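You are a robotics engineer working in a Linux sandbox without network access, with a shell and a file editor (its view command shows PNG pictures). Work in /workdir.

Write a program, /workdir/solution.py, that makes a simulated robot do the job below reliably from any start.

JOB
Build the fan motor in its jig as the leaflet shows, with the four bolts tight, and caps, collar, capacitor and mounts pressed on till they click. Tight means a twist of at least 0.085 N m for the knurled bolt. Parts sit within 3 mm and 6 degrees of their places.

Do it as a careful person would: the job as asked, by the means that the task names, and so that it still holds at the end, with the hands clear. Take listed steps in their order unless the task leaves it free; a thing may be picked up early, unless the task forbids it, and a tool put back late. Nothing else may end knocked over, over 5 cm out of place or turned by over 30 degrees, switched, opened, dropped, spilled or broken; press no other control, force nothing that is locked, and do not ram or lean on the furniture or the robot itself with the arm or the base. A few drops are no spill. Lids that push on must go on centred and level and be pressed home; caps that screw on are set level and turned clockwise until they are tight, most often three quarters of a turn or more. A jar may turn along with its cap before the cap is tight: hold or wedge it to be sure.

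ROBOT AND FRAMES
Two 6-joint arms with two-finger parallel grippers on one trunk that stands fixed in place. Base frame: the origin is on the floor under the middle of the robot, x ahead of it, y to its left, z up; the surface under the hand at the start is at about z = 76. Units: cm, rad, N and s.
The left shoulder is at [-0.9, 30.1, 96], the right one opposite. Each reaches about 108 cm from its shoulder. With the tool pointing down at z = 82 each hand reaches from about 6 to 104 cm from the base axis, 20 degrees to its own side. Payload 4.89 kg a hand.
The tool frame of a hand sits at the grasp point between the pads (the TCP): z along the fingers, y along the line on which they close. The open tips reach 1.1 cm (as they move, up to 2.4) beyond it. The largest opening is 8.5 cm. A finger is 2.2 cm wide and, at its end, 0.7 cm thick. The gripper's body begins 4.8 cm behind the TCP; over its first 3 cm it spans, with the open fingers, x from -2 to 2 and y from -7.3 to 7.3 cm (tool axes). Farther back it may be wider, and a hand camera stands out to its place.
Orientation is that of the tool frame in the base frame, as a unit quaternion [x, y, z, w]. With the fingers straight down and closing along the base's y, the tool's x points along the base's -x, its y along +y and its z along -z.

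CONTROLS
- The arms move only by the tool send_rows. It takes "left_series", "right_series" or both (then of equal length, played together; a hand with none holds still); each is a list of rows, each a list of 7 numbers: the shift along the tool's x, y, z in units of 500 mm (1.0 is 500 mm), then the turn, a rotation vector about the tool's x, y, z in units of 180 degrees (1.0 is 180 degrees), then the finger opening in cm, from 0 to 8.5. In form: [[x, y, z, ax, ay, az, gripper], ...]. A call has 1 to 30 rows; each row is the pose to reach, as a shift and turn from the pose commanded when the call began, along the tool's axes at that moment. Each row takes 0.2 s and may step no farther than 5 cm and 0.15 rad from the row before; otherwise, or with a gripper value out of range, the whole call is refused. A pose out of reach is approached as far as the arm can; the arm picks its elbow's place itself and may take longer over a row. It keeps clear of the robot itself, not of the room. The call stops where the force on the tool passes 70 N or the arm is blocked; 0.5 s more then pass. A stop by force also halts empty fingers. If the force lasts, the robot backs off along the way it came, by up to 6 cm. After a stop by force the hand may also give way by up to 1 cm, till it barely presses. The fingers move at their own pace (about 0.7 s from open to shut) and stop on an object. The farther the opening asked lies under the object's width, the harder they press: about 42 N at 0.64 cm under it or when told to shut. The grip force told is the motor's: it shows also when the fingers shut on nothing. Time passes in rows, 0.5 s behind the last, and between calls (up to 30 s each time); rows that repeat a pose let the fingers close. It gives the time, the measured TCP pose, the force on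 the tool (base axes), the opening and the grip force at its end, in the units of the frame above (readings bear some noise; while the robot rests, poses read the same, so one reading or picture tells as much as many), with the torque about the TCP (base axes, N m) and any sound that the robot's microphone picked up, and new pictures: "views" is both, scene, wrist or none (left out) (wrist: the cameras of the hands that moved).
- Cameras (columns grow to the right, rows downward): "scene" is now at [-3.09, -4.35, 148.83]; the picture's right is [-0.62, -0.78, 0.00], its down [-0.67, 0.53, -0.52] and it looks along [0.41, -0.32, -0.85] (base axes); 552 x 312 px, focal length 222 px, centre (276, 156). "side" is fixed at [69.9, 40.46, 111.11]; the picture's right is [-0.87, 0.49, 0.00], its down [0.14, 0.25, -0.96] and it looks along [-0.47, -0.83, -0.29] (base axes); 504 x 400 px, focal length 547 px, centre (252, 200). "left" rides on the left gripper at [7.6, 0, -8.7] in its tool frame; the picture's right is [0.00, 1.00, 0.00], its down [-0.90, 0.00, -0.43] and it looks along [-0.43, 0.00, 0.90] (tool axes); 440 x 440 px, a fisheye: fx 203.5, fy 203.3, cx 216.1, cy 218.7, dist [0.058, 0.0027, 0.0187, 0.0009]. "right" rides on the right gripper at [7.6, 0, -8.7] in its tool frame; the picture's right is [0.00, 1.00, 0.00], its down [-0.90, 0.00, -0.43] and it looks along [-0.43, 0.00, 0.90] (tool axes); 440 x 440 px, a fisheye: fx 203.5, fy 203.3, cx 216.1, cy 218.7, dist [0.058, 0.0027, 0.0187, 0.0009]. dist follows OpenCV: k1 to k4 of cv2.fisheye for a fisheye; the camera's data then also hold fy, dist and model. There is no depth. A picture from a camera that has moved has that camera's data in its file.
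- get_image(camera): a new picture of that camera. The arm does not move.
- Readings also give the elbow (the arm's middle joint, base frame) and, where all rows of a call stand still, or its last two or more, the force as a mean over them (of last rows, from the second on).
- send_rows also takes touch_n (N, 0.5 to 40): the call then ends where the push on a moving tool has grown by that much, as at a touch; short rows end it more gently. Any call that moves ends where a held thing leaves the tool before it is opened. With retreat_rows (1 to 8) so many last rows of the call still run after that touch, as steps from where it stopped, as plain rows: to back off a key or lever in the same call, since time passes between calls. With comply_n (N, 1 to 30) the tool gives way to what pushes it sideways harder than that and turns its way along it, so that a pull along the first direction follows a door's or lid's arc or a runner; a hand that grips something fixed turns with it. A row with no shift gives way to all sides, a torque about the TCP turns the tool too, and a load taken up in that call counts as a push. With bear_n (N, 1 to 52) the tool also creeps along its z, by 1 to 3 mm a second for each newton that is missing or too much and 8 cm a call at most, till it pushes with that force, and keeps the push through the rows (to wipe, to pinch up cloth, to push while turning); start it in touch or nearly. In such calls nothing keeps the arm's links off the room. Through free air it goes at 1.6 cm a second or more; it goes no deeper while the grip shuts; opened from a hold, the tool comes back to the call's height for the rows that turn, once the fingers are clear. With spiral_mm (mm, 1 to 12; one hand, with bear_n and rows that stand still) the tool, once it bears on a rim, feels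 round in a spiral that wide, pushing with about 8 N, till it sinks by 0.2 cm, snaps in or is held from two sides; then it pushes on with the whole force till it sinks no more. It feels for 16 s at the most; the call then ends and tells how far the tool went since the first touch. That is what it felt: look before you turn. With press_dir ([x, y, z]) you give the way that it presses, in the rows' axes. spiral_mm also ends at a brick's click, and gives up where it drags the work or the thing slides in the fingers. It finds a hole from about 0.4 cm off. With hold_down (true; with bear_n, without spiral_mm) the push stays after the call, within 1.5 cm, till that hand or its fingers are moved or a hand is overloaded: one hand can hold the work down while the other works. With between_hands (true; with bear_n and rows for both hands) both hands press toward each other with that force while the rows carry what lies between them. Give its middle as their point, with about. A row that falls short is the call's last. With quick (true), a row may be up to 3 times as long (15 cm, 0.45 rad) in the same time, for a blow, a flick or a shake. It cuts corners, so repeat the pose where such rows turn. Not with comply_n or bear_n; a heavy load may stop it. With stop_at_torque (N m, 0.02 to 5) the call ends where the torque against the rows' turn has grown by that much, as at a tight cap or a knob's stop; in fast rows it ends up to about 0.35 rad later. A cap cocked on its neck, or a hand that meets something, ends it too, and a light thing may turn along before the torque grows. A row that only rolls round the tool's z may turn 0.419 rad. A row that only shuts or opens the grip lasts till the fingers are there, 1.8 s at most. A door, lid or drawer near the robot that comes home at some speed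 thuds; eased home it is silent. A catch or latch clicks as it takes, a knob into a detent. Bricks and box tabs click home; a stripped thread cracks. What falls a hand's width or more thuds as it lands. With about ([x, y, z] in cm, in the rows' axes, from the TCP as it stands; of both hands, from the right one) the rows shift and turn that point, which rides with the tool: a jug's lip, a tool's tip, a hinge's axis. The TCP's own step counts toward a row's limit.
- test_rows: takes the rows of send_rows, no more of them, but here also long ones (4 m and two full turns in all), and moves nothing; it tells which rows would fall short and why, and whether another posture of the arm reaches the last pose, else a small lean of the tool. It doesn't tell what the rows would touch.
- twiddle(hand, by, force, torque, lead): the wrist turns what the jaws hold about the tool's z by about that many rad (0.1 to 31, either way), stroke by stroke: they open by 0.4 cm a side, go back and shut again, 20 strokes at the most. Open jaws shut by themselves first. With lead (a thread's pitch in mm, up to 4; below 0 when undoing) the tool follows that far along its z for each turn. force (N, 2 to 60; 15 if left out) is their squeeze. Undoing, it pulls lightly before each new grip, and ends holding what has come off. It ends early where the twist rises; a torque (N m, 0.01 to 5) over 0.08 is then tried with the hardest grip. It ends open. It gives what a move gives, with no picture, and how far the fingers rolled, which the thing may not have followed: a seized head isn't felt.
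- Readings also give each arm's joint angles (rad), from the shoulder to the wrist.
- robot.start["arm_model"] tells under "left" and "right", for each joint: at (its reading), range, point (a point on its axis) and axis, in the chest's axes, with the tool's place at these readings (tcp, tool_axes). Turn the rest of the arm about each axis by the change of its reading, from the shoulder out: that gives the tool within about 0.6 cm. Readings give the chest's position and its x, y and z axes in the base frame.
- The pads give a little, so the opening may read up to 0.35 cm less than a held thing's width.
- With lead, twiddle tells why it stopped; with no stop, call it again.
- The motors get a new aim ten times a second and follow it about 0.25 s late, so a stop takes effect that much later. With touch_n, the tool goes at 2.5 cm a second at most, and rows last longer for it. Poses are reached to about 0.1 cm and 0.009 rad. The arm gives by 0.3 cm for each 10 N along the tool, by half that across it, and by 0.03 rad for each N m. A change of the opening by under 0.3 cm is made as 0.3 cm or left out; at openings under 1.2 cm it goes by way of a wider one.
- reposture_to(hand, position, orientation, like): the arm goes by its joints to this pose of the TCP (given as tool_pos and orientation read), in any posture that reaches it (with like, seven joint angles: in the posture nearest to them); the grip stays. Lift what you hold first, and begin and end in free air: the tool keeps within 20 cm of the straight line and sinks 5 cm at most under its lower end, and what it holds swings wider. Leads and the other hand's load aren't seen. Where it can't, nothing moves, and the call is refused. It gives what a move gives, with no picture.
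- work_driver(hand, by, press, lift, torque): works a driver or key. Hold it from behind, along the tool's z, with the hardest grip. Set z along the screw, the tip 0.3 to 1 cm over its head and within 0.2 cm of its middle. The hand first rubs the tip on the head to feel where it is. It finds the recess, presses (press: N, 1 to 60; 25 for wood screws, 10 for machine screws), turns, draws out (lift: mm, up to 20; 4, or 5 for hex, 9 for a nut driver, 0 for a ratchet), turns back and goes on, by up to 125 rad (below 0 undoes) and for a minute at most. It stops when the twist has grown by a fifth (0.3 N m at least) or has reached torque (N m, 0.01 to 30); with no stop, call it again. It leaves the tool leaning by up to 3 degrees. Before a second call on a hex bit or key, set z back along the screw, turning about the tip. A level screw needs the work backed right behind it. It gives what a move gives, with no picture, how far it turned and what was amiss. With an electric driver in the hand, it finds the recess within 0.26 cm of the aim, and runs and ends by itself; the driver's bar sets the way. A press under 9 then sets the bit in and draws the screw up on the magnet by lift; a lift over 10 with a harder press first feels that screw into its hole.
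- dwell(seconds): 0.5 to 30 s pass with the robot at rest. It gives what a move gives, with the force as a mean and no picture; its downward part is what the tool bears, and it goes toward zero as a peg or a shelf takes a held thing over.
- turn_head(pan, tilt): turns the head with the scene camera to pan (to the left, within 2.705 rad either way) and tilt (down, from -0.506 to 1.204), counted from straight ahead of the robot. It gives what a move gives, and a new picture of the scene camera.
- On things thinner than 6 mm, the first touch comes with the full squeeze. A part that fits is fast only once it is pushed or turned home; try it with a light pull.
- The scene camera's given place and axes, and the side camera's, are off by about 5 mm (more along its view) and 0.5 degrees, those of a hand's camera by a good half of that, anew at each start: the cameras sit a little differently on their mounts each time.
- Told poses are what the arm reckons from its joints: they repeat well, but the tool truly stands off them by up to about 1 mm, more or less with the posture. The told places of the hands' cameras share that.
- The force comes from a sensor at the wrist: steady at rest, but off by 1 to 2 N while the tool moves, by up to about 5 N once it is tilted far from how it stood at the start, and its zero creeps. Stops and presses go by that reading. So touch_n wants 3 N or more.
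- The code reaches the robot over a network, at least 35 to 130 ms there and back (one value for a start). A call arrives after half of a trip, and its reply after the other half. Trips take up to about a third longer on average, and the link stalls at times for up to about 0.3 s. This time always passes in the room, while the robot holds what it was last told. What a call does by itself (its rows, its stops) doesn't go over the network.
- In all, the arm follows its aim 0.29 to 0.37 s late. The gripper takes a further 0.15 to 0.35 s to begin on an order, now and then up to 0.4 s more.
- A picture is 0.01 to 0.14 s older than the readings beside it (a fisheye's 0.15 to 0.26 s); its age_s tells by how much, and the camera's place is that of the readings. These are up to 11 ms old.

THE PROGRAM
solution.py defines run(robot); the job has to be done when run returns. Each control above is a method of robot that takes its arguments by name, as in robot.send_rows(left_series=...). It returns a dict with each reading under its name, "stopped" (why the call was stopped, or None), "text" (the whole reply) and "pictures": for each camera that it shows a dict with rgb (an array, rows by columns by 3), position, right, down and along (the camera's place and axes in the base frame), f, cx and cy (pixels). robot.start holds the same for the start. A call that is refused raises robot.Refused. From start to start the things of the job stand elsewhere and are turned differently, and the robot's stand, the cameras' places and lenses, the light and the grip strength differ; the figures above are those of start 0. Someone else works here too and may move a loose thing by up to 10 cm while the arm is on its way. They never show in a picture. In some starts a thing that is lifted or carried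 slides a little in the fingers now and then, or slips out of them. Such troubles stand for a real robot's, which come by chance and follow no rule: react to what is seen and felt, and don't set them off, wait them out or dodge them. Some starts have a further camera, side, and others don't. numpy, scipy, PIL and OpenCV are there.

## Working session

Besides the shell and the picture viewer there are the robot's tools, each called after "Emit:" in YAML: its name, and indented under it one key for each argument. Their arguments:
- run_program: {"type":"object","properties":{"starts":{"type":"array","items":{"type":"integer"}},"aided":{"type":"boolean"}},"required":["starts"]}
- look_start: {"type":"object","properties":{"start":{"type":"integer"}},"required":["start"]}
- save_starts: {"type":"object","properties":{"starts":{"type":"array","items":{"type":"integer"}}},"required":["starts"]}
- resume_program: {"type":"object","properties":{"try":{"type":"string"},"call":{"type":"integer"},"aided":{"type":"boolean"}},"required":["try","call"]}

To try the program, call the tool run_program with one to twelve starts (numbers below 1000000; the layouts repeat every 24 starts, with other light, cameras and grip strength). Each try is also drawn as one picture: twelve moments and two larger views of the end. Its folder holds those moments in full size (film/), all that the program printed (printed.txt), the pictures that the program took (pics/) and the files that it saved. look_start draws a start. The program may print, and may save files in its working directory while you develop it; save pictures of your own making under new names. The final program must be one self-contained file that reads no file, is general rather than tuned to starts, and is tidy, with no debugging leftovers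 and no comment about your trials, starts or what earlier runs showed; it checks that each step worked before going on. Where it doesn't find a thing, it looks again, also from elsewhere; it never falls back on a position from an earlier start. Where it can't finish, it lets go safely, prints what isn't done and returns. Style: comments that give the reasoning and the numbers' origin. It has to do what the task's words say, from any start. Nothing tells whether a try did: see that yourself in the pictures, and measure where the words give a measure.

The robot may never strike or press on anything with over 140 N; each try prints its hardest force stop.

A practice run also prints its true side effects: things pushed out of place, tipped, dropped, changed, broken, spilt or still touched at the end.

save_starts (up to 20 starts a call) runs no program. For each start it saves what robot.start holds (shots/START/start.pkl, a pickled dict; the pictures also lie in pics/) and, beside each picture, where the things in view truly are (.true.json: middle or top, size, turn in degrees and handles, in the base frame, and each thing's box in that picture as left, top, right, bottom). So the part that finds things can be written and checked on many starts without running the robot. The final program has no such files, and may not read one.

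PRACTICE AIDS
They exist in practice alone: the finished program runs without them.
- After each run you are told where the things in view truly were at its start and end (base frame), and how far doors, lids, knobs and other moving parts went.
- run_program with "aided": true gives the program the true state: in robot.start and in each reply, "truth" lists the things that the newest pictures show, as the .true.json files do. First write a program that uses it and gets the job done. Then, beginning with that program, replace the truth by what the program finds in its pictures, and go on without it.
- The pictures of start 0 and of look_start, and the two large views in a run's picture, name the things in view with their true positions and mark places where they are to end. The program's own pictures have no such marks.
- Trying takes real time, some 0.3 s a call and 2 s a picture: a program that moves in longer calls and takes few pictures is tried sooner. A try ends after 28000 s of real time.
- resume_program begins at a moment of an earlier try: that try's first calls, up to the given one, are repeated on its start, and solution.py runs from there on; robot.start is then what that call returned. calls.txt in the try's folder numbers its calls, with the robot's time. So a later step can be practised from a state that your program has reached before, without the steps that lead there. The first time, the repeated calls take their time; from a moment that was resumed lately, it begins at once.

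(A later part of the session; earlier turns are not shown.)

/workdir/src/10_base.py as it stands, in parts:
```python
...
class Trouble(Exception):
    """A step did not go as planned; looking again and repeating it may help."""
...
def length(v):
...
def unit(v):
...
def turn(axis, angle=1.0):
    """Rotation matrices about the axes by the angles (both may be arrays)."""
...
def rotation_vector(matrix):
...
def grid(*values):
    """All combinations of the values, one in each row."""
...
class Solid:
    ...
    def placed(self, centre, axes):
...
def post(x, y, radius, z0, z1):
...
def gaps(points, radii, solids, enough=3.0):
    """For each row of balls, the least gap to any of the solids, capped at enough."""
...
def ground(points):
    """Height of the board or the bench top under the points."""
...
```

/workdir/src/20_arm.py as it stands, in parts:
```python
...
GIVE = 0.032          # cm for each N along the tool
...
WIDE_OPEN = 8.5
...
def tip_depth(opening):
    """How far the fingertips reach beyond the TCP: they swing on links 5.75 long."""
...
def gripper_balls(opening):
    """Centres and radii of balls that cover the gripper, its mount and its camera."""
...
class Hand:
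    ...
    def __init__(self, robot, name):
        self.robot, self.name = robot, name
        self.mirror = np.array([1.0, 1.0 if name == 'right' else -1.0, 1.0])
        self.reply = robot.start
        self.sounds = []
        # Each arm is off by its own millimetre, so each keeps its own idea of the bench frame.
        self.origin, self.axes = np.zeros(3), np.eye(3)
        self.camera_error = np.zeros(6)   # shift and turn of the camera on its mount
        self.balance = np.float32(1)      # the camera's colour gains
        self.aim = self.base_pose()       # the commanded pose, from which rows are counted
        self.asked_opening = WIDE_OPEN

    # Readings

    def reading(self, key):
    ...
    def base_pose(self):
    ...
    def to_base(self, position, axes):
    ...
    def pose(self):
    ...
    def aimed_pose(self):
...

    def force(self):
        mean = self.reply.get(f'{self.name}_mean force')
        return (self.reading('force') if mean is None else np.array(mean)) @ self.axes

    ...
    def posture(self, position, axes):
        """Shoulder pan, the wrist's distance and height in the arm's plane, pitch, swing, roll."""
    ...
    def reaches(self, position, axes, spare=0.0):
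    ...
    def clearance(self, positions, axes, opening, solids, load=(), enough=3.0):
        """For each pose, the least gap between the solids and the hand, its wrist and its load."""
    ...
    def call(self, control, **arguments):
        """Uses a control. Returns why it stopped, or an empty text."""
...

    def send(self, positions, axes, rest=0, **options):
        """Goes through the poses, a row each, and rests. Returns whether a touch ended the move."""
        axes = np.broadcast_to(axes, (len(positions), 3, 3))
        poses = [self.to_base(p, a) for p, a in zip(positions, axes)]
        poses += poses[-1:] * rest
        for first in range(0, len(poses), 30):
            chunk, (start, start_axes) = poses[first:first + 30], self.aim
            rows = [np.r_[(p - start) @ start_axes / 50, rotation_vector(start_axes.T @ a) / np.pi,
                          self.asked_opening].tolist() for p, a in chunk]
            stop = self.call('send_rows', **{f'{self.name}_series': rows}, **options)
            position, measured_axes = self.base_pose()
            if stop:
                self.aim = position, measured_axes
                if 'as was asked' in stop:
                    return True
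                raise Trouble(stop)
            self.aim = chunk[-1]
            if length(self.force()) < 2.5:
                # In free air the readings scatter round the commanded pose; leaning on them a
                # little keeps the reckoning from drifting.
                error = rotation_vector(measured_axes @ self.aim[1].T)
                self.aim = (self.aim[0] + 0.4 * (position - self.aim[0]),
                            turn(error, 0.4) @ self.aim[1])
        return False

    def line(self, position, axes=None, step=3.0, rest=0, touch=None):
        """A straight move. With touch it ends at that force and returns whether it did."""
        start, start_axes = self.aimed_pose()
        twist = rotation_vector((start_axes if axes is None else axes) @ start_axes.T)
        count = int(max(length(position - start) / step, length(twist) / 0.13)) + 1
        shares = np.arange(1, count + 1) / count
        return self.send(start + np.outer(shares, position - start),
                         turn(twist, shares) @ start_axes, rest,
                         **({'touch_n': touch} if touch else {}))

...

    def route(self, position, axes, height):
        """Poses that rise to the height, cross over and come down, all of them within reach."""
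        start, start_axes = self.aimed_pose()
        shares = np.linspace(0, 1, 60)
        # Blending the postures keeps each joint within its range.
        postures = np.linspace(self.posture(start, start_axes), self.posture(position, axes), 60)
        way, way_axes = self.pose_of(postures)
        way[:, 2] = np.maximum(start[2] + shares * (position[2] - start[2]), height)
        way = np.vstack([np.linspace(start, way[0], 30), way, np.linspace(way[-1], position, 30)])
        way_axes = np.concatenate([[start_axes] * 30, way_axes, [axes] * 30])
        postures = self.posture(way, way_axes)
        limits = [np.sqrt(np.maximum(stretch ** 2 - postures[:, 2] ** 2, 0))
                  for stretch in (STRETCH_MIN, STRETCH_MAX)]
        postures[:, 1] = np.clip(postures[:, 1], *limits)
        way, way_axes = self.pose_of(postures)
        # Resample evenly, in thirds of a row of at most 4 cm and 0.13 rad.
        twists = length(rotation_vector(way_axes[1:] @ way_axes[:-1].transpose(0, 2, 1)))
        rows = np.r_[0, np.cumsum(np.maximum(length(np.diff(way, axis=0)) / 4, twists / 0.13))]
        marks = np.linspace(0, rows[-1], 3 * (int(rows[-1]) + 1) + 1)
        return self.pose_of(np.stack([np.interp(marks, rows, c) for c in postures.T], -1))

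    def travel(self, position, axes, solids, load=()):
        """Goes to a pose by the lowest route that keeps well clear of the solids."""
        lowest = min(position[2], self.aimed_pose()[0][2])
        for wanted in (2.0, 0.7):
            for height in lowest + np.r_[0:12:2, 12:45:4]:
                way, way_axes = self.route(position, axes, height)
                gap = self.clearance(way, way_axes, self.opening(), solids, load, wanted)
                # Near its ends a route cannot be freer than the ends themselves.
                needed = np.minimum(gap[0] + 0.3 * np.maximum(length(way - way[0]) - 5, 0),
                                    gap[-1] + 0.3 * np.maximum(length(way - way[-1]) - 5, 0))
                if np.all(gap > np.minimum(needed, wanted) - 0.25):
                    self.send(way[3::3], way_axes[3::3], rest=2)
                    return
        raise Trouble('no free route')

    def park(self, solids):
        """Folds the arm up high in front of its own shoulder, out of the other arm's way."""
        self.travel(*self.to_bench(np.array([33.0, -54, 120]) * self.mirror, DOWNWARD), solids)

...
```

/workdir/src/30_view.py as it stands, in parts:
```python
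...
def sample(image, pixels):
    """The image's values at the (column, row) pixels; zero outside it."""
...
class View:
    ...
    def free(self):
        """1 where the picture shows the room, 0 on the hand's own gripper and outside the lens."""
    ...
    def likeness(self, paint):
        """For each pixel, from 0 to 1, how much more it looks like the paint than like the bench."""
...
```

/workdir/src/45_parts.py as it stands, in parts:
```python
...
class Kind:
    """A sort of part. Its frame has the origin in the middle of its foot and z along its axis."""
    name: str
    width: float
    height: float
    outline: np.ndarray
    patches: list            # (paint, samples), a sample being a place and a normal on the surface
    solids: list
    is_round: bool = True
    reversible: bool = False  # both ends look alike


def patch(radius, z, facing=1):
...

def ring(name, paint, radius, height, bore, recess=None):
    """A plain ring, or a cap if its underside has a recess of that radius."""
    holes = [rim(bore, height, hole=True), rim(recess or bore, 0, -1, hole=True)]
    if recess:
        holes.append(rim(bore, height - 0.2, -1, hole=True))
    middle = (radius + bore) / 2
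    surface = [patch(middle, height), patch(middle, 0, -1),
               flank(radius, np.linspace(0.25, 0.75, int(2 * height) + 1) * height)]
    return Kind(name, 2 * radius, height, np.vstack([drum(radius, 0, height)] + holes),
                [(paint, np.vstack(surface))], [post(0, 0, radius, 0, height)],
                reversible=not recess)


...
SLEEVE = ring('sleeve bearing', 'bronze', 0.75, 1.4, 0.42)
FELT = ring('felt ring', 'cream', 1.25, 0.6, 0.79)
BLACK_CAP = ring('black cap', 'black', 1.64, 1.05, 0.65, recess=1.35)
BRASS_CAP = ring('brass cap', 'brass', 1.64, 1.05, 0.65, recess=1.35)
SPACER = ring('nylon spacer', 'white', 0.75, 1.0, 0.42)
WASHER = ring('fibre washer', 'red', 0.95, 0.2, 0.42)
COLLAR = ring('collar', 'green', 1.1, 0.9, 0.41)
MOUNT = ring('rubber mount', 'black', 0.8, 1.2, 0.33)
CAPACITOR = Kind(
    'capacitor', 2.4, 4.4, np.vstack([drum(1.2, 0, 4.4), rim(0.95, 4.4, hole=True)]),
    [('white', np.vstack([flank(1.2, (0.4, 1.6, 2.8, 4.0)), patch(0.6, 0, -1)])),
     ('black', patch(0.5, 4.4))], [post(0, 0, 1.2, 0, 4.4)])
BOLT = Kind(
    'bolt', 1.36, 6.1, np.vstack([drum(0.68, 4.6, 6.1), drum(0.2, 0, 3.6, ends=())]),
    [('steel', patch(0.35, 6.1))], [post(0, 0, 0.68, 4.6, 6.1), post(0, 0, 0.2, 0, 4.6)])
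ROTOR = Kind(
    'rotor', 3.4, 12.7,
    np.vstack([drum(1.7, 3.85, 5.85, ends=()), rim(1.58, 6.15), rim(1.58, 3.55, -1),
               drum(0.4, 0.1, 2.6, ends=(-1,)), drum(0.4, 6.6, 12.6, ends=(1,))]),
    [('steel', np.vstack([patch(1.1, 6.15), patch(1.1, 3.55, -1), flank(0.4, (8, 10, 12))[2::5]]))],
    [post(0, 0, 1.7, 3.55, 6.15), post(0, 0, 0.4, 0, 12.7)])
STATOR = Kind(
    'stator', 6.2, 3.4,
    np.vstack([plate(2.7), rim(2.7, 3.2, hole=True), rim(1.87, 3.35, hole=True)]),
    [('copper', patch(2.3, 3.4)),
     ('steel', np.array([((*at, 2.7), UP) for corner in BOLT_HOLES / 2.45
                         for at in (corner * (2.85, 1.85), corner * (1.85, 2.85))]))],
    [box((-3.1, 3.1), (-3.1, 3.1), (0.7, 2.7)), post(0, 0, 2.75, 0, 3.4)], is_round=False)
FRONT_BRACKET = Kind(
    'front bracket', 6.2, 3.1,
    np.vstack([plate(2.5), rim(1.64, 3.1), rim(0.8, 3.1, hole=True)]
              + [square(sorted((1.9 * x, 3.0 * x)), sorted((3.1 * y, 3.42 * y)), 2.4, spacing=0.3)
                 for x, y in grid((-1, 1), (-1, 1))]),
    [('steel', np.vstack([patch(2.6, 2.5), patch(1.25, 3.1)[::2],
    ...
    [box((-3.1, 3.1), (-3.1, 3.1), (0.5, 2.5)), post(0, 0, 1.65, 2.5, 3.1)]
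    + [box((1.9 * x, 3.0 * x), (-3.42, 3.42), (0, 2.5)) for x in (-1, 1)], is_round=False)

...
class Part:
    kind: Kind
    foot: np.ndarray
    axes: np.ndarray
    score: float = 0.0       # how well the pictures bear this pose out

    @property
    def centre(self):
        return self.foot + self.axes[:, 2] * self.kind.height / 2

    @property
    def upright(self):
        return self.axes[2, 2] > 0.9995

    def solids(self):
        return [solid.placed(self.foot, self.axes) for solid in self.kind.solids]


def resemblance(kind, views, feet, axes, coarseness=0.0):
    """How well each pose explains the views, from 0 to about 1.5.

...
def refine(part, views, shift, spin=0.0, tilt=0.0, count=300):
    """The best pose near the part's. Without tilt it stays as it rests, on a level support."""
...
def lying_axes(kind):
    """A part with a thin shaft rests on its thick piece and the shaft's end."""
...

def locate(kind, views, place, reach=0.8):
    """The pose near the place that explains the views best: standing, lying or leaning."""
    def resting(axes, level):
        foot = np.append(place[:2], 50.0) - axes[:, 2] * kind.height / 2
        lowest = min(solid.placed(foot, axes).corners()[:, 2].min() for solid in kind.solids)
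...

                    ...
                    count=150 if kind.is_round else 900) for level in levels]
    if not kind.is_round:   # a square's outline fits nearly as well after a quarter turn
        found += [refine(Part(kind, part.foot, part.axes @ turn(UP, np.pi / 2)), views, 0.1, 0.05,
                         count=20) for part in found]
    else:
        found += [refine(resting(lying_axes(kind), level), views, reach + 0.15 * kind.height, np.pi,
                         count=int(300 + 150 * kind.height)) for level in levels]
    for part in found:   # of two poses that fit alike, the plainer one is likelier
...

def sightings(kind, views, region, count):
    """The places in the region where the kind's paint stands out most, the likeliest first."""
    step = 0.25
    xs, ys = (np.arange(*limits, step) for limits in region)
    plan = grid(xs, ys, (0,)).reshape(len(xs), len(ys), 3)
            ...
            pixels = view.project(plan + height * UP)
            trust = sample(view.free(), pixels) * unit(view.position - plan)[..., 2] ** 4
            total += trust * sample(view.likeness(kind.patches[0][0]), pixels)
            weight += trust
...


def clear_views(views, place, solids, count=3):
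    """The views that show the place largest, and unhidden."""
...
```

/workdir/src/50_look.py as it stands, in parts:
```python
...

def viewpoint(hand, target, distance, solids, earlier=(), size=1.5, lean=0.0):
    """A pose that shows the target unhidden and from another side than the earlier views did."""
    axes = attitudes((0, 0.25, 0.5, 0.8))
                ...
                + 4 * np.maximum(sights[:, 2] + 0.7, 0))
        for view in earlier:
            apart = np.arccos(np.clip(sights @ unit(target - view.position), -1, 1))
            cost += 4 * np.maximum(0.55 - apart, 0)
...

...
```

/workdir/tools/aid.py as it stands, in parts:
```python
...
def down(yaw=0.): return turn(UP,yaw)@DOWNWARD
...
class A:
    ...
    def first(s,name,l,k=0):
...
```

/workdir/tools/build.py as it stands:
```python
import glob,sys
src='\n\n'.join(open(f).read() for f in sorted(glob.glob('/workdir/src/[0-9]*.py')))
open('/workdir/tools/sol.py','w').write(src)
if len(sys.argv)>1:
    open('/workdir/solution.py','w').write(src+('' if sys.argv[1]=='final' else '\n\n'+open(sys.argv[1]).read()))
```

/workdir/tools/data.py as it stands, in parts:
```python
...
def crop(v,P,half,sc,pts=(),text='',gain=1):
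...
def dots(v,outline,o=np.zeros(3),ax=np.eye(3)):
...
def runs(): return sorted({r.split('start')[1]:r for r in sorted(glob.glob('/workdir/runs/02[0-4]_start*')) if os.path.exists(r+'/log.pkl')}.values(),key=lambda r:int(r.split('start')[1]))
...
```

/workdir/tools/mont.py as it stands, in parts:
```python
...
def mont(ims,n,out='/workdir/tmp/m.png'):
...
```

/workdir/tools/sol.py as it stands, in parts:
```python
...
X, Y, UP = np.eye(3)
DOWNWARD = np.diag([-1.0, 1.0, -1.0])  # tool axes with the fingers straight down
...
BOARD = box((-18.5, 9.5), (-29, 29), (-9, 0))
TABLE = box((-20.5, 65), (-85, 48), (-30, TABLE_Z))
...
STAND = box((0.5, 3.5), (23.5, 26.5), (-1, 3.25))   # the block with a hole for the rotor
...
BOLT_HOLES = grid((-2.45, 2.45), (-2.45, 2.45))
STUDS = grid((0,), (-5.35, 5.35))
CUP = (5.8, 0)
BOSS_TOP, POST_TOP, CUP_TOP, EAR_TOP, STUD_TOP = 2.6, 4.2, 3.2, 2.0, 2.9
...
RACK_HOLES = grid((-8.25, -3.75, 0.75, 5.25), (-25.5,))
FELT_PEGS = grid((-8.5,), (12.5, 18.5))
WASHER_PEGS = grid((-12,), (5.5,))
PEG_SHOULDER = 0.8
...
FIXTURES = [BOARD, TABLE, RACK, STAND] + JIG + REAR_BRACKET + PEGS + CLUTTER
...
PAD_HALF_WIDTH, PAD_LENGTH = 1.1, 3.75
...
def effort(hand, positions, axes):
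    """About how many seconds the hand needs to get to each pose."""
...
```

View /workdir/tmp/m.png

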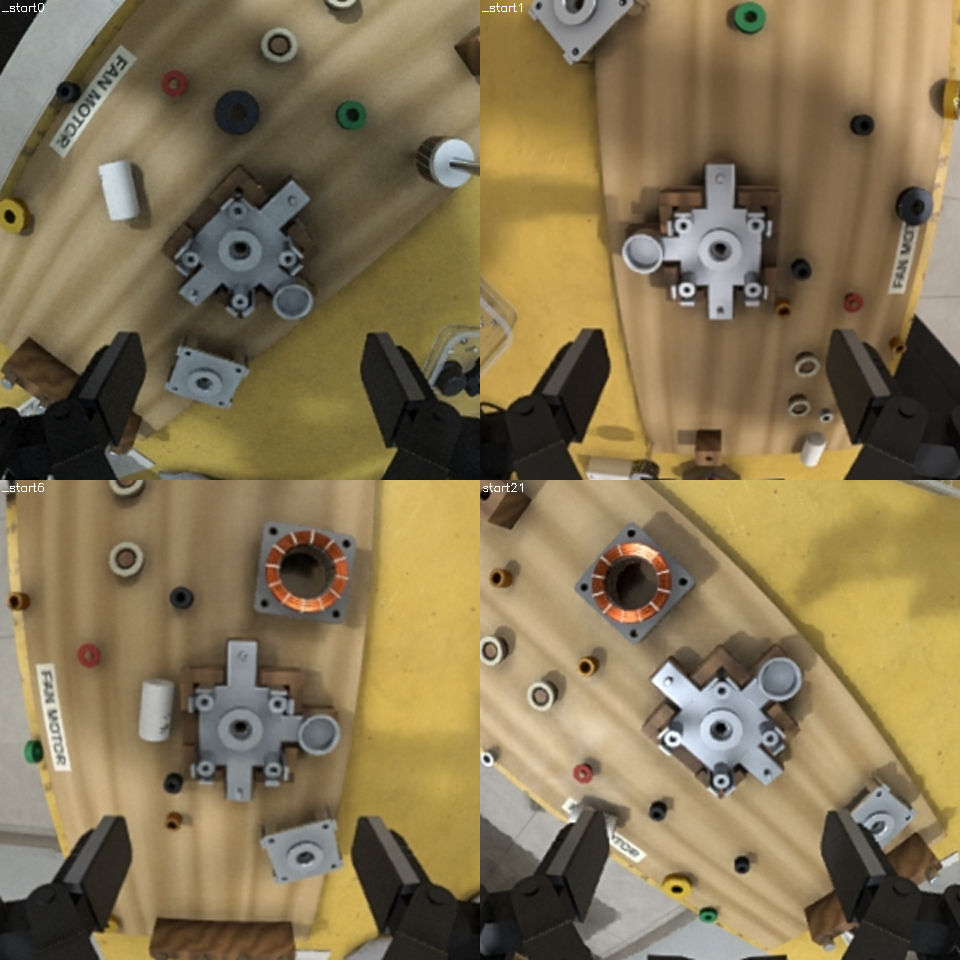

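```bash
cd /workdir && python3 - <<'E'
import re
p='src/20_arm.py'; s=open(p).read()
s=s.replace("""        self.asked_opening = WIDE_OPEN

    # Readings""","""        self.asked_opening = WIDE_OPEN
        self.held = None                  # the part in the fingers, in the tool frame

    # Readings""")
s=s.replace("""    def force(self):
        mean""","""    def tips(self):
        \"\"\"The point between the fingertips.\"\"\"
        position, axes = self.pose()
        return position + axes[:, 2] * tip_depth(self.opening())

    def force(self):
        mean""")
old=s[s.index("    def send(self"):s.index("    def line(self")]
new='''    def send(self, positions, axes, rest=0, **options):
        """Goes through the poses, a row each, and rests. Returns whether a touch ended the move."""
        axes = np.broadcast_to(axes, (len(positions), 3, 3))
        poses = [self.to_base(p, a) for p, a in zip(positions, axes)]
        poses += poses[-1:] * rest
        while poses:
            chunk, (start, start_axes) = poses[:30], self.aim
            rows = [np.r_[(p - start) @ start_axes / 50, rotation_vector(start_axes.T @ a) / np.pi,
                          self.asked_opening].tolist() for p, a in chunk]
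            stop = self.call('send_rows', **{f'{self.name}_series': rows}, **options)
            position, measured_axes = self.base_pose()
            if stop:
                self.aim = position, measured_axes
                if 'as was asked' in stop:
                    return True
                if self.held or 'left the tool' not in stop:
                    raise Trouble(stop)
                # Fingertips that come off a part which they only pressed count as losing it.
                poses = poses[1 + np.argmin([length(p - position) for p, _ in chunk]):]
                continue
            self.aim, poses = chunk[-1], poses[30:]
            if length(self.force()) < 2.5:
                # In free air the readings scatter round the commanded pose; leaning on them a
                # little keeps the reckoning from drifting.
                error = rotation_vector(measured_axes @ self.aim[1].T)
                self.aim = (self.aim[0] + 0.4 * (position - self.aim[0]),
                            turn(error, 0.4) @ self.aim[1])
        return False

'''
s=s.replace(old,new)
s=s.replace("""    def route(self""",'''    def bear(self, force, spiral_mm=None):
        """Pushes straight down, giving way sideways, or feeling round for the hole in a spiral."""
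        manner = {'spiral_mm': spiral_mm} if spiral_mm else {'comply_n': 1}
        self.call('send_rows', **{f'{self.name}_series': [[0] * 6 + [self.asked_opening]] * 8},
                  bear_n=force, press_dir=(-self.aim[1][2]).tolist(), **manner)
        position, axes = self.base_pose()
        self.aim = position - GIVE * self.force()[2] * UP, axes

    def route(self''')
s=s.replace("np.array([33.0, -54, 120])","np.array([28.0, -68, 120])")
s=s.replace("def travel(self, position, axes, solids, load=()):","def travel(self, position, axes, solids):")
s=s.replace("""        lowest = min(position[2], self.aimed_pose()[0][2])
""","""        lowest = min(position[2], self.aimed_pose()[0][2])
        load = self.held.solids() if self.held else ()
        opening = max(self.opening(), self.asked_opening)
""")
s=s.replace("gap = self.clearance(way, way_axes, self.opening(), solids, load, wanted)","gap = self.clearance(way, way_axes, opening, solids, load, wanted)")
open(p,'w').write(s)

p='src/45_parts.py'; s=open(p).read()
s=s.replace("""    solids: list
    is_round: bool = True
    reversible: bool = False  # both ends look alike
""","""    solids: list             # the heaviest first
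    holds: list              # (width, from, to): the stretches of its side that the pads may take
    squeeze: float = 1.0     # the fingers are asked to shut this far under the width
    is_round: bool = True
    reversible: bool = False  # both ends look alike
    also_shows: tuple = ()   # further paints by which it may catch the eye
""")
s=s.replace("def ring(name, paint, radius, height, bore, recess=None):","def ring(name, paint, radius, height, bore, recess=None, squeeze=1.0):")
s=s.replace("""[post(0, 0, radius, 0, height)],
                reversible=not recess)""","""[post(0, 0, radius, 0, height)],
                [(2 * radius, min(0, height - 0.45), height)], squeeze, reversible=not recess)""")
s=s.replace("1.25, 0.6, 0.79)","1.25, 0.6, 0.79, squeeze=0.35)").replace("0.95, 0.2, 0.42)","0.95, 0.2, 0.42, squeeze=0.4)").replace("0.8, 1.2, 0.33)","0.8, 1.2, 0.33, squeeze=0.6)")
s=s.replace("('black', patch(0.5, 4.4))], [post(0, 0, 1.2, 0, 4.4)])","('black', patch(0.5, 4.4))], [post(0, 0, 1.2, 0, 4.4)], [(2.4, 0, 4.4)])")
s=s.replace("[post(0, 0, 0.68, 4.6, 6.1), post(0, 0, 0.2, 0, 4.6)])","[post(0, 0, 0.68, 4.6, 6.1), post(0, 0, 0.2, 0, 4.6)],\n    [(1.36, 4.6, 6.1)], also_shows=('black', 'white'))")
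s=s.replace("[post(0, 0, 1.7, 3.55, 6.15), post(0, 0, 0.4, 0, 12.7)])","[post(0, 0, 1.7, 3.55, 6.15), post(0, 0, 0.4, 0, 12.7)], [(0.8, 6.6, 12.3), (3.4, 3.85, 5.85)],\n    also_shows=('black', 'white'))")
s=s.replace("post(0, 0, 2.75, 0, 3.4)], is_round=False)","post(0, 0, 2.75, 0, 3.4)], [(6.2, 0.7, 2.7)],\n    is_round=False)")
s=s.replace("for x in (-1, 1)], is_round=False)","for x in (-1, 1)], [(6.2, 1.4, 2.5)],\n    is_round=False)")
s=s.replace("""        return [solid.placed(self.foot, self.axes) for solid in self.kind.solids]
""","""        return [solid.placed(self.foot, self.axes) for solid in self.kind.solids]

    def distance(self, points):
        return np.min([solid.distance(points) for solid in self.solids()], 0)
""")
s=s.replace("""    def solids(self):
        return [solid.placed(self.foot""","""    @property
    def leaning(self):
        \"\"\"Neither standing nor lying, so that only the pictures tell its tilt.\"\"\"
        return not self.upright and abs(self.axes[2, 2] - lying_axes(self.kind)[2, 2]) > 1e-6

    def solids(self):
        return [solid.placed(self.foot""")
s=s.replace("def sightings(kind, views, region, count):\n    \"\"\"The places in the region where the kind's paint stands out most, the likeliest first.\"\"\"","def sightings(kind, paint, views, count):\n    \"\"\"The places where a blot of the paint and of the kind's size stands out, the best first.\"\"\"")
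s=s.replace("xs, ys = (np.arange(*limits, step) for limits in region)","xs, ys = np.arange(-21, 32, step), np.arange(-40, 48, step)")
s=s.replace("total += trust * sample(view.likeness(kind.patches[0][0]), pixels)","total += trust * sample(view.likeness(paint), pixels)")
s=s.replace("""            trust = sample(view.free(), pixels) * unit(view.position - plan)[..., 2] ** 4
""","""            sight = unit(view.position - plan - height * UP)
            # A line of sight that goes on past the bench's edge meets the grey floor.
            beyond = plan[..., 0] - sight[..., 0] / sight[..., 2] * height < -20.5
            trust = sample(view.free(), pixels) * sight[..., 2] ** 4 * np.where(beyond, 0.3, 1)
""")
open(p,'w').write(s)

p='src/50_look.py'; s=open(p).read()
s=s.replace("""earlier=(), size=1.5, lean=0.0):
    \"\"\"A pose that shows the target unhidden and from another side than the earlier views did.\"\"\"""","""earlier=(), size=1.5, lean=0.0, side=None):
    \"\"\"A pose that shows the target unhidden, from the side asked or unlike the earlier views.\"\"\"""")
s=s.replace("""        for view in earlier:
            apart""","""        if side is not None:
            cost += 3 * length(sights + unit(side))
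        for view in earlier:
            apart""")
open(p,'w').write(s)
E
cat > src/55_seats.py <<'E'
# --------------------------------------------------------------------------------------------------
# The leaflet
# --------------------------------------------------------------------------------------------------

@dataclass(eq=False)
class Seat:
    """A place that guides a part. The heights are those of the part's foot."""
    kind: Kind
    at: tuple
    home: float
    mouth: float          # here the part first meets the pin or the hole
    caught: float         # from here on down it is guided, and may be let go
    tips: float = 0.0     # the opening with which the fingertips bear on its top
    fit: str = 'loose'    # 'loose', 'tight', 'click' or 'thread'

    def part(self):
        return Part(self.kind, np.array([*self.at, self.home]), np.eye(3))


AXIS, SHAFT_TOP = (0, 0), 13.1
# Step 1, the rear bracket, already lies in the jig.
STEPS = [
    Seat(SLEEVE, AXIS, 2.0, BOSS_TOP, 2.5, 0, 'tight'),
    Seat(FELT, AXIS, 2.6, 3.4, 3.3, 1.8),
    Seat(BLACK_CAP, AXIS, 2.6, 3.4, 3.0, 1.3, 'click'),
    Seat(STATOR, AXIS, 3.5, 4.8, 3.8, 4.0),
    Seat(ROTOR, AXIS, 0.4, 6.9, 2.5, 0),
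    Seat(SPACER, AXIS, 6.5, SHAFT_TOP, 12.3, 1.0),
    Seat(WASHER, AXIS, 7.5, SHAFT_TOP, 12.3, 1.2),
    Seat(FRONT_BRACKET, AXIS, 5.7, SHAFT_TOP, 5.95, 2.0),
    Seat(SLEEVE, AXIS, 8.2, SHAFT_TOP, 12.8, 0.9, 'tight'),
    *[Seat(BOLT, BOLT_HOLES[i], 3.6, 8.2, 4.4, 0, 'thread') for i in (0, 3, 1, 2)],   # crosswise
    Seat(FELT, AXIS, 8.8, SHAFT_TOP, 9.5, 1.8),
    Seat(BRASS_CAP, AXIS, 8.8, SHAFT_TOP, 9.25, 1.5, 'click'),
    Seat(COLLAR, AXIS, 9.9, SHAFT_TOP, 12.4, 1.2, 'click'),
    Seat(CAPACITOR, CUP, 2.0, CUP_TOP, 2.9, 0, 'click'),
    *[Seat(MOUNT, at, EAR_TOP, STUD_TOP, 2.7, 0, 'click') for at in STUDS],
]
# Where the parts are kept that cannot stand by themselves or be taken from a flat top.
HOLDERS = ([Seat(FELT, at, PEG_SHOULDER, 1.4, 1.2) for at in FELT_PEGS]
           + [Seat(WASHER, at, PEG_SHOULDER, 1.3, 1.1) for at in WASHER_PEGS]
           + [Seat(BOLT, at, 0.1, 4.7, 3.0) for at in RACK_HOLES]
           + [Seat(ROTOR, STAND.centre[:2], 0.0, 3.25, 1.8)])

DOUBTFUL, SURE = 0.7, 1.0   # resemblance: bare bench scores about 0.2, a part 0.9 to 1.4


def census(kinds, views, solids, refuted):
    """Finds a part for each entry of kinds, as far as the views show them."""
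    found = []

    def is_new(place):
        return all(part.distance(place) > 0.3 for part in found + likely)

    def candidates(kind):
        for part in (seat.part() for seat in HOLDERS if seat.kind is kind):
            top = part.foot + kind.height * UP
            yield refine(part, clear_views(views, top, solids), 0.15, count=30)
        for paint in (kind.patches[0][0], *kind.also_shows):
            for place in sightings(kind, paint, views, kinds.count(kind) + 5):
                if is_new(place + 0.7 * UP):
                    yield locate(kind, clear_views(views, place + 0.7 * UP, solids), place)

    # Large parts go first, as a small outline may fit somewhere on them.
    for kind in sorted(set(kinds), key=lambda kind: (-kind.width * kind.height ** 0.3, kind.name)):
        likely, doubtful = [], []
        for part in candidates(kind):
            known = any(other.kind is kind and other.distance(part.centre) < 0 for other in refuted)
            if part.score > SURE - 0.2 * (kind is BOLT) and is_new(part.centre):
                likely.append(part)
            elif part.score > DOUBTFUL and not known:
                doubtful.append(part)
            if len(likely) == kinds.count(kind):
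                break
        for part in sorted(doubtful, key=lambda part: -part.score):
            if len(likely) < kinds.count(kind) and is_new(part.centre):
                likely.append(part)
        found += likely
    return found
E
python3 tools/build.py; cat > tools/tsurvey.py <<'E'
from data import *
TN={BLACK_CAP:'black',BRASS_CAP:'brass'}
def pdots(v,p):
    ax=p.axes
    if p.kind.is_round:
        side=unit(np.cross(ax[:,2],v.position-p.foot)); ax=np.stack([np.cross(side,ax[:,2]),side,ax[:,2]],-1)
    return dots(v,p.kind.outline,p.foot,ax)
def err(p,h,T):
    c=[(length((t['centre']-h.origin)@h.axes-p.centre),t['tilt']) for t in T if TN.get(p.kind,p.kind.name) in t['name']]
    return min(c) if c else (99,0)
if __name__=='__main__':
  for r in runs():
    h,log,T=load(r); vs=[l['view'] for l in log if l['tag'] in('survey',)]+[log[0]['view'],log[5]['view']]; t0=time.time(); out=[]
    for p in census([s.kind for s in STEPS],vs,FIXTURES,[]):
        e,tt=err(p,h,T)
        out.append('%s %.2f(%.0f,%.0f T%.0f)'%(p.kind.name[:5],p.score,*p.centre[:2],np.degrees(np.arccos(min(1,p.axes[2,2]))))+('*%.2f/T%d'%(e,tt) if e<2 else ''))
    print(r,len(out),round(time.time()-t0),'s',*out,sep=' | ')
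E
./py tools/tsurvey.py
```

```text
/workdir/runs/020_start0 | 19 | 11 | s | stato 1.21(4,34 T0)*0.02/T0 | front 1.02(7,-12 T0)*0.05/T0 | rotor 1.08(5,15 T0)*0.05/T0 | capac 1.23(-10,-3 T90) | black 1.30(-7,7 T0)*0.03/T0 | brass 1.36(-17,-12 T0)*0.04/T0 | bolt 1.00(-8,-25 T0)*0.13/T0 | bolt 0.96(-4,-25 T0)*0.09/T0 | bolt 0.93(1,-25 T0)*0.07/T0 | bolt 0.98(5,-25 T0)*0.15/T0 | felt  1.34(-8,13 T0)*0.01/T0 | felt  1.27(-8,19 T0)*0.04/T0 | colla 1.38(-1,13 T0)*0.06/T0 | rubbe 1.30(0,-20 T0) | rubbe 1.26(-18,-0 T0) | sleev 1.24(-17,26 T0)*0.02/T0 | sleev 1.07(-19,14 T21)*0.15/T0 | nylon 1.28(-8,23 T0)*0.02/T0 | fibre 1.30(-12,6 T0)*0.03/T0
/workdir/runs/020_start1 | 19 | 29 | s | stato 1.08(2,35 T0)*0.03/T0 | front 0.92(10,-19 T11)*0.41/T10 | rotor 0.90(9,27 T0)*0.06/T0 | capac 1.26(-11,26 T90) | black 1.23(-16,-4 T0)*0.06/T0 | brass 1.26(-19,-13 T49)*0.08/T46 | bolt 1.12(-8,-25 T0)*0.14/T0 | bolt 0.98(-4,-25 T0)*0.20/T0 | bolt 1.03(1,-25 T0)*0.08/T0 | bolt 1.05(5,-25 T0)*0.10/T0 | felt  1.27(-8,12 T0)*0.06/T0 | felt  1.27(-8,19 T0)*0.02/T0 | colla 1.38(-2,-17 T0)*0.10/T0 | rubbe 1.33(-11,-10 T0) | rubbe 1.29(-7,2 T0) | sleev 1.15(-5,6 T0)*0.10/T0 | sleev 1.10(-18,11 T0)*0.06/T0 | nylon 1.27(-12,21 T0)*0.07/T0 | fibre 1.28(-12,6 T0)*0.03/T0
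/workdir/runs/020_start6 | 19 | 20 | s | stato 1.17(4,11 T0)*0.07/T0 | front 1.00(6,-12 T0)*0.06/T0 | rotor 0.98(5,25 T0)*0.12/T0 | capac 1.21(-7,1 T90) | black 1.24(-15,29 T41)*0.12/T42 | brass 1.31(-16,-26 T0)*0.03/T0 | bolt 0.99(-8,-25 T0)*0.19/T0 | bolt 0.90(-4,-25 T0)*0.06/T0 | bolt 0.88(1,-25 T0)*0.07/T0 | bolt 0.93(5,-25 T0)*0.08/T0 | felt  1.31(-8,12 T0)*0.08/T0 | felt  1.30(-9,19 T0)*0.04/T0 | colla 1.23(-20,-3 T90)*0.07/T90 | rubbe 1.32(-4,9 T0) | rubbe 1.31(-6,-6 T0) | sleev 1.19(-6,-10 T0)*0.07/T0 | sleev 1.13(-18,10 T0)*0.05/T0 | nylon 1.05(-20,21 T90)*0.05/T90 | fibre 1.29(-12,5 T0)*0.08/T0
/workdir/runs/020_start21 | 19 | 23 | s | stato 1.17(3,12 T0)*0.02/T0 | front 0.94(4,-17 T0)*0.06/T0 | rotor 0.91(19,21 T83)*1.11/T92 | capac 1.02(-15,2 T90)*0.04/T90 | black 1.18(-18,29 T34)*0.14/T30 | brass 1.16(-17,-10 T0)*0.08/T0 | bolt 0.90(-8,-25 T0)*0.06/T0 | bolt 0.88(-4,-25 T0)*0.09/T0 | bolt 0.98(1,-25 T0)*0.16/T0 | bolt 0.81(5,-26 T0)*0.10/T0 | felt  1.31(-8,12 T0)*0.10/T0 | felt  1.30(-8,19 T0)*0.04/T0 | colla 1.38(-18,-16 T0)*0.07/T0 | rubbe 1.31(-9,-13 T0) | rubbe 1.34(-10,-2 T0) | sleev 1.16(-3,21 T0)*0.04/T0 | sleev 1.22(-4,11 T0)*0.09/T0 | nylon 1.20(-18,14 T0)*0.10/T0 | fibre 1.28(-12,5 T0)*0.10/T0
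```

```bash
cd /workdir && cat > src/60_plan.py <<'E'
# --------------------------------------------------------------------------------------------------
# Planning a pick and place
# --------------------------------------------------------------------------------------------------

LEAST_GAP = 0.09   # about what the arm and the pictures are off by
LEAN_MAX = 1.2     # leaning farther, the gripper's body meets the board


@dataclass(eq=False)
class Move:
    cost: float
    hand: Hand
    width: float
    opening: float
    grasp: tuple     # the tool's pose in the part's frame
    start: Part
    end: Part

    def tool_pose(self, part):
        return part.foot + part.axes @ self.grasp[0], part.axes @ self.grasp[1]


def spins(kind):
    """The turns about its own axis that leave a part's grasps the same."""
    count = 24 if kind.is_round else 4
    return turn(UP, np.arange(count) * 2 * np.pi / count)


def alike(part):
    """All the poses that look the same as the part's. One has its y level, for the fingers."""
    axes = part.axes
    if part.kind.is_round:
        level = unit(np.cross(UP, axes[:, 2]) + 1e-6 * Y)
        axes = np.stack([np.cross(level, axes[:, 2]), level, axes[:, 2]], -1)
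    ways = [axes, axes @ turn(Y, np.pi)] if part.kind.reversible else [axes]
    return [(Part(part.kind, part.centre - way[:, 2] * part.kind.height / 2, way @ spin), 0.0)
            for way in ways if way[2, 2] > -0.3 or len(ways) == 1 for spin in spins(part.kind)]


def side_grasps(kind, width, low, high):
    """Tool poses, in the part's frame, that pinch its sides between two heights, with costs."""
    pitches = np.radians(np.r_[3, 6, 10, 15:166:7.5])
    count = int((high - low) / 1.2) + 1
    pitch, anchor, across, depth = grid(
        np.r_[0, pitches, -pitches], low + (np.arange(count) + 0.5) / count * (high - low),
        (-0.85, -0.6, -0.3, 0, 0.3, 0.6, 0.85), (-0.15, 0, 0.1, 0.2, 0.3, 0.45, 0.6, 0.8, 1.1)).T
    axes = turn(Y, pitch) @ DOWNWARD
    tips = np.outer(anchor, UP) + across[:, None] * axes[..., 0] + depth[:, None] * axes[..., 2]
    # A pad touches along a line. It has to reach 2 mm past that line, or the part pops out.
    heights, covered = np.linspace(low, high, 41), True
    for beside in (-0.2, 0.2):
        on_pad = (grid((beside,), (0,), heights) - tips[:, None]) @ axes
        covered &= ((np.abs(on_pad[..., 0]) < PAD_HALF_WIDTH)
                    & (np.abs(on_pad[..., 2] + PAD_LENGTH / 2) < PAD_LENGTH / 2))
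    contact = covered.mean(1) * (high - low)
    middle = covered @ heights / np.maximum(covered.sum(1), 1)
    lever = np.abs((middle - kind.solids[0].centre[2]) * np.sin(pitch))
    cost = (2 * np.maximum(1 - contact / min(high - low, 2.5), 0) ** 2 + 0.2 * np.abs(across)
            + 0.1 * lever ** 2)
    good = contact > min(0.3, 0.3 * kind.height)
    return (tips - axes[..., 2] * tip_depth(width))[good], axes[good], cost[good]


def end_grasps(kind):
    """Tool poses that pinch a lying part by its end faces, where its sides are out of reach."""
    across, depth = kind.width * grid((-0.6, -0.45, -0.3, 0, 0.3, 0.45, 0.6), (-0.1, 0.1, 0.35)).T
    axes = np.tile(np.stack([Y, UP, X], -1), (len(across), 1, 1))
    positions = kind.height / 2 * UP + np.outer(across, Y) + np.outer(depth - tip_depth(kind.height), X)
    return positions, axes, 1 + 0.3 * np.abs(across) - 0.3 * depth


class Options:
    """The tool poses for each grasp (rows) with each pose of the part (columns), and their costs."""

    def __init__(self, hand, positions, axes, choices, width):
        self.hand, self.width = hand, width
        self.parts = [part for part, _ in choices]
        part_axes = np.array([part.axes for part in self.parts])
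        self.positions = [part.foot for part in self.parts] + np.einsum('aij,gj->gai', part_axes, positions)
        self.axes = part_axes @ axes[:, None]
        lean = np.arccos(np.clip(-self.axes[..., 2, 2], -1, 1))
        self.cost = np.full(lean.shape, np.inf)
        good = lean < LEAN_MAX
        corners = grid((-PAD_HALF_WIDTH, PAD_HALF_WIDTH), (-width / 2, width / 2), (tip_depth(width),))
        for test in (lambda p, a: gaps(p[:, None] + corners @ a.transpose(0, 2, 1), 0.0, [BOARD, TABLE]) > LEAST_GAP,
                     lambda p, a: hand.reaches(p, a) & hand.reaches(p + 2.5 * UP, a)):
            if good.any():
                good[good] = test(self.positions[good], self.axes[good])
        if good.any():
            self.cost[good] = (([cost for _, cost in choices] + lean * (1 + lean))[good]
                               + 0.02 * effort(hand, self.positions[good], self.axes[good]))

    def cheapest(self, rows, opening, solids, lift):
        """For each of the rows, the best column that keeps clear of the solids, and its cost."""
        columns = np.argsort(self.cost[rows], 1)[:, :24]
        cost = self.cost[rows[:, None], columns]
        good = np.isfinite(cost)
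        positions, axes = (a[rows[:, None], columns][good] for a in (self.positions, self.axes))
        deeper = axes[..., 2] * (tip_depth(self.width) - tip_depth(opening))   # as the fingers shut
        # Meeting something from above is harmless at a touch's force, so only the room to the
        # sides is paid for: it is measured a little higher up.
        gap, room = (self.hand.clearance(positions + deeper + rise * UP, axes, opening, solids, (), 1.0)
                     for rise in (0, 0.8))
        clear = (np.minimum(gap, room) > LEAST_GAP) & self.hand.reaches(positions + lift * UP, axes)
        cost[good] += np.where(clear, 1.5 * np.maximum(1 - room / 0.8, 0) ** 2, np.inf)
        return columns[np.arange(len(rows)), cost.argmin(1)], cost.min(1)


def plan(hand, part, ends, solids, lifts=(0, 0), by_ends=False, bound=np.inf):
    """The cheapest Move, if any costs less than the bound, that brings the part to one of the ends.

    The ends are pairs of a pose and a cost. The lifts are the straight ways up and down."""
    kind, best = part.kind, None
    families = [(hold[0], *side_grasps(kind, *hold)) for hold in kind.holds]
    if by_ends and kind.is_round and kind.height < 5:
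        families.append((kind.height, *end_grasps(kind)))
    for width, positions, axes, costs in families:
        usable = np.isfinite(Options(hand, positions, axes, alike(part), width).cost.min(1))
        balls, radii = gripper_balls(width + 0.5)
        usable[usable] = gaps(positions[usable, None] + balls @ axes[usable].transpose(0, 2, 1), radii,
                              kind.solids) > 0.2
        if not usable.any():
            continue
        positions, axes, costs = positions[usable], axes[usable], costs[usable]
        picks, places = (Options(hand, positions, axes, poses, width) for poses in (alike(part), ends))
        least = costs + picks.cost.min(1) + places.cost.min(1)
        for play, price in ((1.0, 0.0), (0.5, 0.5)):
            for rows in np.array_split(np.argsort(least), len(least) // 12 + 1):
                rows = rows[least[rows] + price < bound - 0.05]
                if not len(rows):
                    break
                starts, start_costs = picks.cheapest(rows, width + play, solids, lifts[0])
                finishes, finish_costs = places.cheapest(rows, width + play, solids, lifts[1])
                totals = price + costs[rows] + start_costs + finish_costs
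                i = totals.argmin()
                if totals[i] < bound:
                    bound = totals[i]
                    best = Move(bound, hand, width, width + play, (positions[rows[i]], axes[rows[i]]),
                                picks.parts[starts[i]], places.parts[finishes[i]])
    return best


def seated(seat):
    """The poses in which a part fits the seat. The front bracket's tabs go towards the ears."""
    ways = spins(seat.kind)[::2 if seat.kind is FRONT_BRACKET else 1]
    return [(Part(seat.kind, seat.part().foot, axes), 0.0) for axes in ways]


def standing(kind, spots):
    """The poses from which a part comes to stand on one of the spots when it is let go.

    A squat ring rights itself from a fair tilt, which leaves room for the pads' corners."""
    tipping = np.arctan2(kind.width, kind.height) * (kind.is_round and kind.width > kind.height)
    return [(Part(kind, spot + (abs(np.sin(tilt)) * kind.width / 2 + drop) * UP, spin @ turn(Y, tilt)),
             2 * abs(tilt) + 2 * drop)
            for spot in spots for spin in turn(UP, np.arange(8) * np.pi / 4)
            for tilt in np.unique(tipping * np.arange(-3, 4) / 4) for drop in {0, 0.3 * bool(tipping)}]


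def lying(part, spots):
    """The poses in which a part lies on one of the spots, rolled so that either grasp is level."""
    kind, poses = part.kind, []
    for axes in turn(UP, np.arange(16) * np.pi / 8) @ lying_axes(kind):
        for spin, spot in itertools.product(spins(kind)[::12], spots):
            poses.append((resting(kind, spot, axes @ spin), 0.0))
    return poses


def free_spots(hand, kind, solids, count=3):
    """Roomy places on the board that the hand reaches with ease."""
    margin = max(kind.width, kind.height) / 2 + 1.5
    spots = grid(np.arange(-18.5 + margin, 9.5 - margin), np.arange(-22, 29 - margin), (0,))
    others = [solid for solid in solids if solid not in (BOARD, TABLE)]
    # Tall things need a wider berth, since the hand may have to lean.
    room = gaps(spots[:, None] + np.outer((0.5, 6, 11), UP), np.array([0, 3, 5]), others, 7.0)
    stretch = length(hand.posture(spots + 3 * UP, DOWNWARD)[:, 1:3])
    merit = room - 0.4 * np.maximum(np.abs(stretch - 54) - 20, 0) - 0.03 * length(spots)
    chosen = []
    for _ in range(count):
        if not chosen or room[merit.argmax()] > margin:
            chosen.append(spots[merit.argmax()])
        merit[length(spots - spots[merit.argmax()]) < 6] = -np.inf
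    return chosen
E
python3 - <<'E'
p='/workdir/src/45_parts.py'; s=open(p).read()
old=s[s.index("def locate("):s.index("    if not kind.is_round:   # a square")]
new='''def resting(kind, place, axes):
    """The part with its middle over the place and its lowest point at the place's height."""
    foot = place - axes[:, 2] * kind.height / 2
    lowest = min(solid.placed(foot, axes).corners()[:, 2].min() for solid in kind.solids)
    return Part(kind, foot + (place[2] - lowest) * UP, axes)


def locate(kind, views, place, reach=0.8):
    """The pose near the place that explains the views best: standing, lying or leaning."""
    levels = np.unique(ground(place + (reach + 0.3) * grid((-1, 1), (-1, 1), (0,))))
    places = grid(place[:1], place[1:2], levels)
    found = [refine(resting(kind, at, np.eye(3)), views, reach, 0 if kind.is_round else np.pi / 2,
                    count=150 if kind.is_round else 900) for at in places]
'''
s=s.replace(old,new)
s=s.replace("""refine(resting(lying_axes(kind), level), views, reach + 0.15 * kind.height, np.pi,
                         count=int(300 + 150 * kind.height)) for level in levels]""","""refine(resting(kind, at, lying_axes(kind)), views, reach + 0.15 * kind.height,
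                         np.pi, count=int(300 + 150 * kind.height)) for at in places]""")
open(p,'w').write(s)
E
python3 tools/build.py; cat > tmp/t7.py <<'E'
from tsurvey import *
ims=[]
for r in runs():
    h,log,T=load(r)
    for tag,k in (('rotor',ROTOR),('front bracket',FRONT_BRACKET),('knurled bolt',BOLT)):
        L=[l for l in log if l['tag']==tag][:3]; vs=[l['view'] for l in L]
        if k is BOLT: p=refine(Part(k,np.r_[L[0]['P'][:2],0.1],np.eye(3)),vs,0.3)
        else: p=locate(k,vs,L[0]['P'])
        print(r[-7:],tag,round(p.score,2),p.centre,L[0]['P'],np.degrees(np.arccos(p.axes[2,2])).round(1))
        if (r.endswith('t21') and k is ROTOR) or (r.endswith('t1') and k is not ROTOR): ims+=[crop(v,p.centre,80 if k is ROTOR else 53,2 if k is ROTOR else 3,pdots(v,p)) for v in vs]
    print([((t['centre']-h.origin)@h.axes)[:2].round(2) for t in T if 'bolt' in t['name']])
mont(ims,3)
E
./py tmp/t7.py
```

```text
_start0 rotor 1.07 [ 4.532 15.089  6.35 ] [ 4.527 15.12   6.3  ] 0.0
_start0 front bracket 1.02 [  6.599 -11.818   1.55 ] [  6.598 -11.783   1.5  ] 0.0
_start0 knurled bolt 1.09 [ -8.248 -25.503   3.15 ] [ -8.316 -25.467   3.1  ] 0.0
[array([ -8.32, -25.47]), array([ -3.82, -25.47]), array([  0.68, -25.48]), array([  5.18, -25.48])]
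_start1 rotor 1.09 [ 9.045 26.547  6.35 ] [ 9.026 26.485  6.301] 0.0
_start1 front bracket 0.92 [  9.682 -18.62    1.294] [  9.656 -18.771   0.901] 11.3
_start1 knurled bolt 1.02 [ -8.244 -25.499   3.15 ] [ -8.316 -25.529   3.101] 0.0
[array([ -8.32, -25.53]), array([ -3.79, -25.54]), array([  0.74, -25.54]), array([  5.26, -25.55])]
_start6 rotor 1.03 [ 5.16  24.738  6.35 ] [ 5.162 24.743  6.3  ] 0.0
_start6 front bracket 1.01 [  6.108 -11.672   1.55 ] [  6.141 -11.671   1.5  ] 0.0
_start6 knurled bolt 0.97 [ -8.173 -25.543   3.15 ] [ -8.19  -25.483   3.1  ] 0.0
[array([ -8.19, -25.48]), array([ -3.66, -25.48]), array([  0.79, -25.4 ]), array([  5.24, -25.46])]
start21 rotor 0.79 [19.68  21.038  0.373] [19.592 21.014  0.4  ] 95.7
start21 front bracket 1.0 [  3.93  -17.102   1.55 ] [  3.959 -17.096   1.5  ] 0.0
start21 knurled bolt 1.0 [ -8.238 -25.539   3.15 ] [ -8.204 -25.438   3.1  ] 0.0
[array([ -8.2 , -25.44]), array([ -3.68, -25.44]), array([  0.78, -25.51]), array([  5.3 , -25.51])]
```

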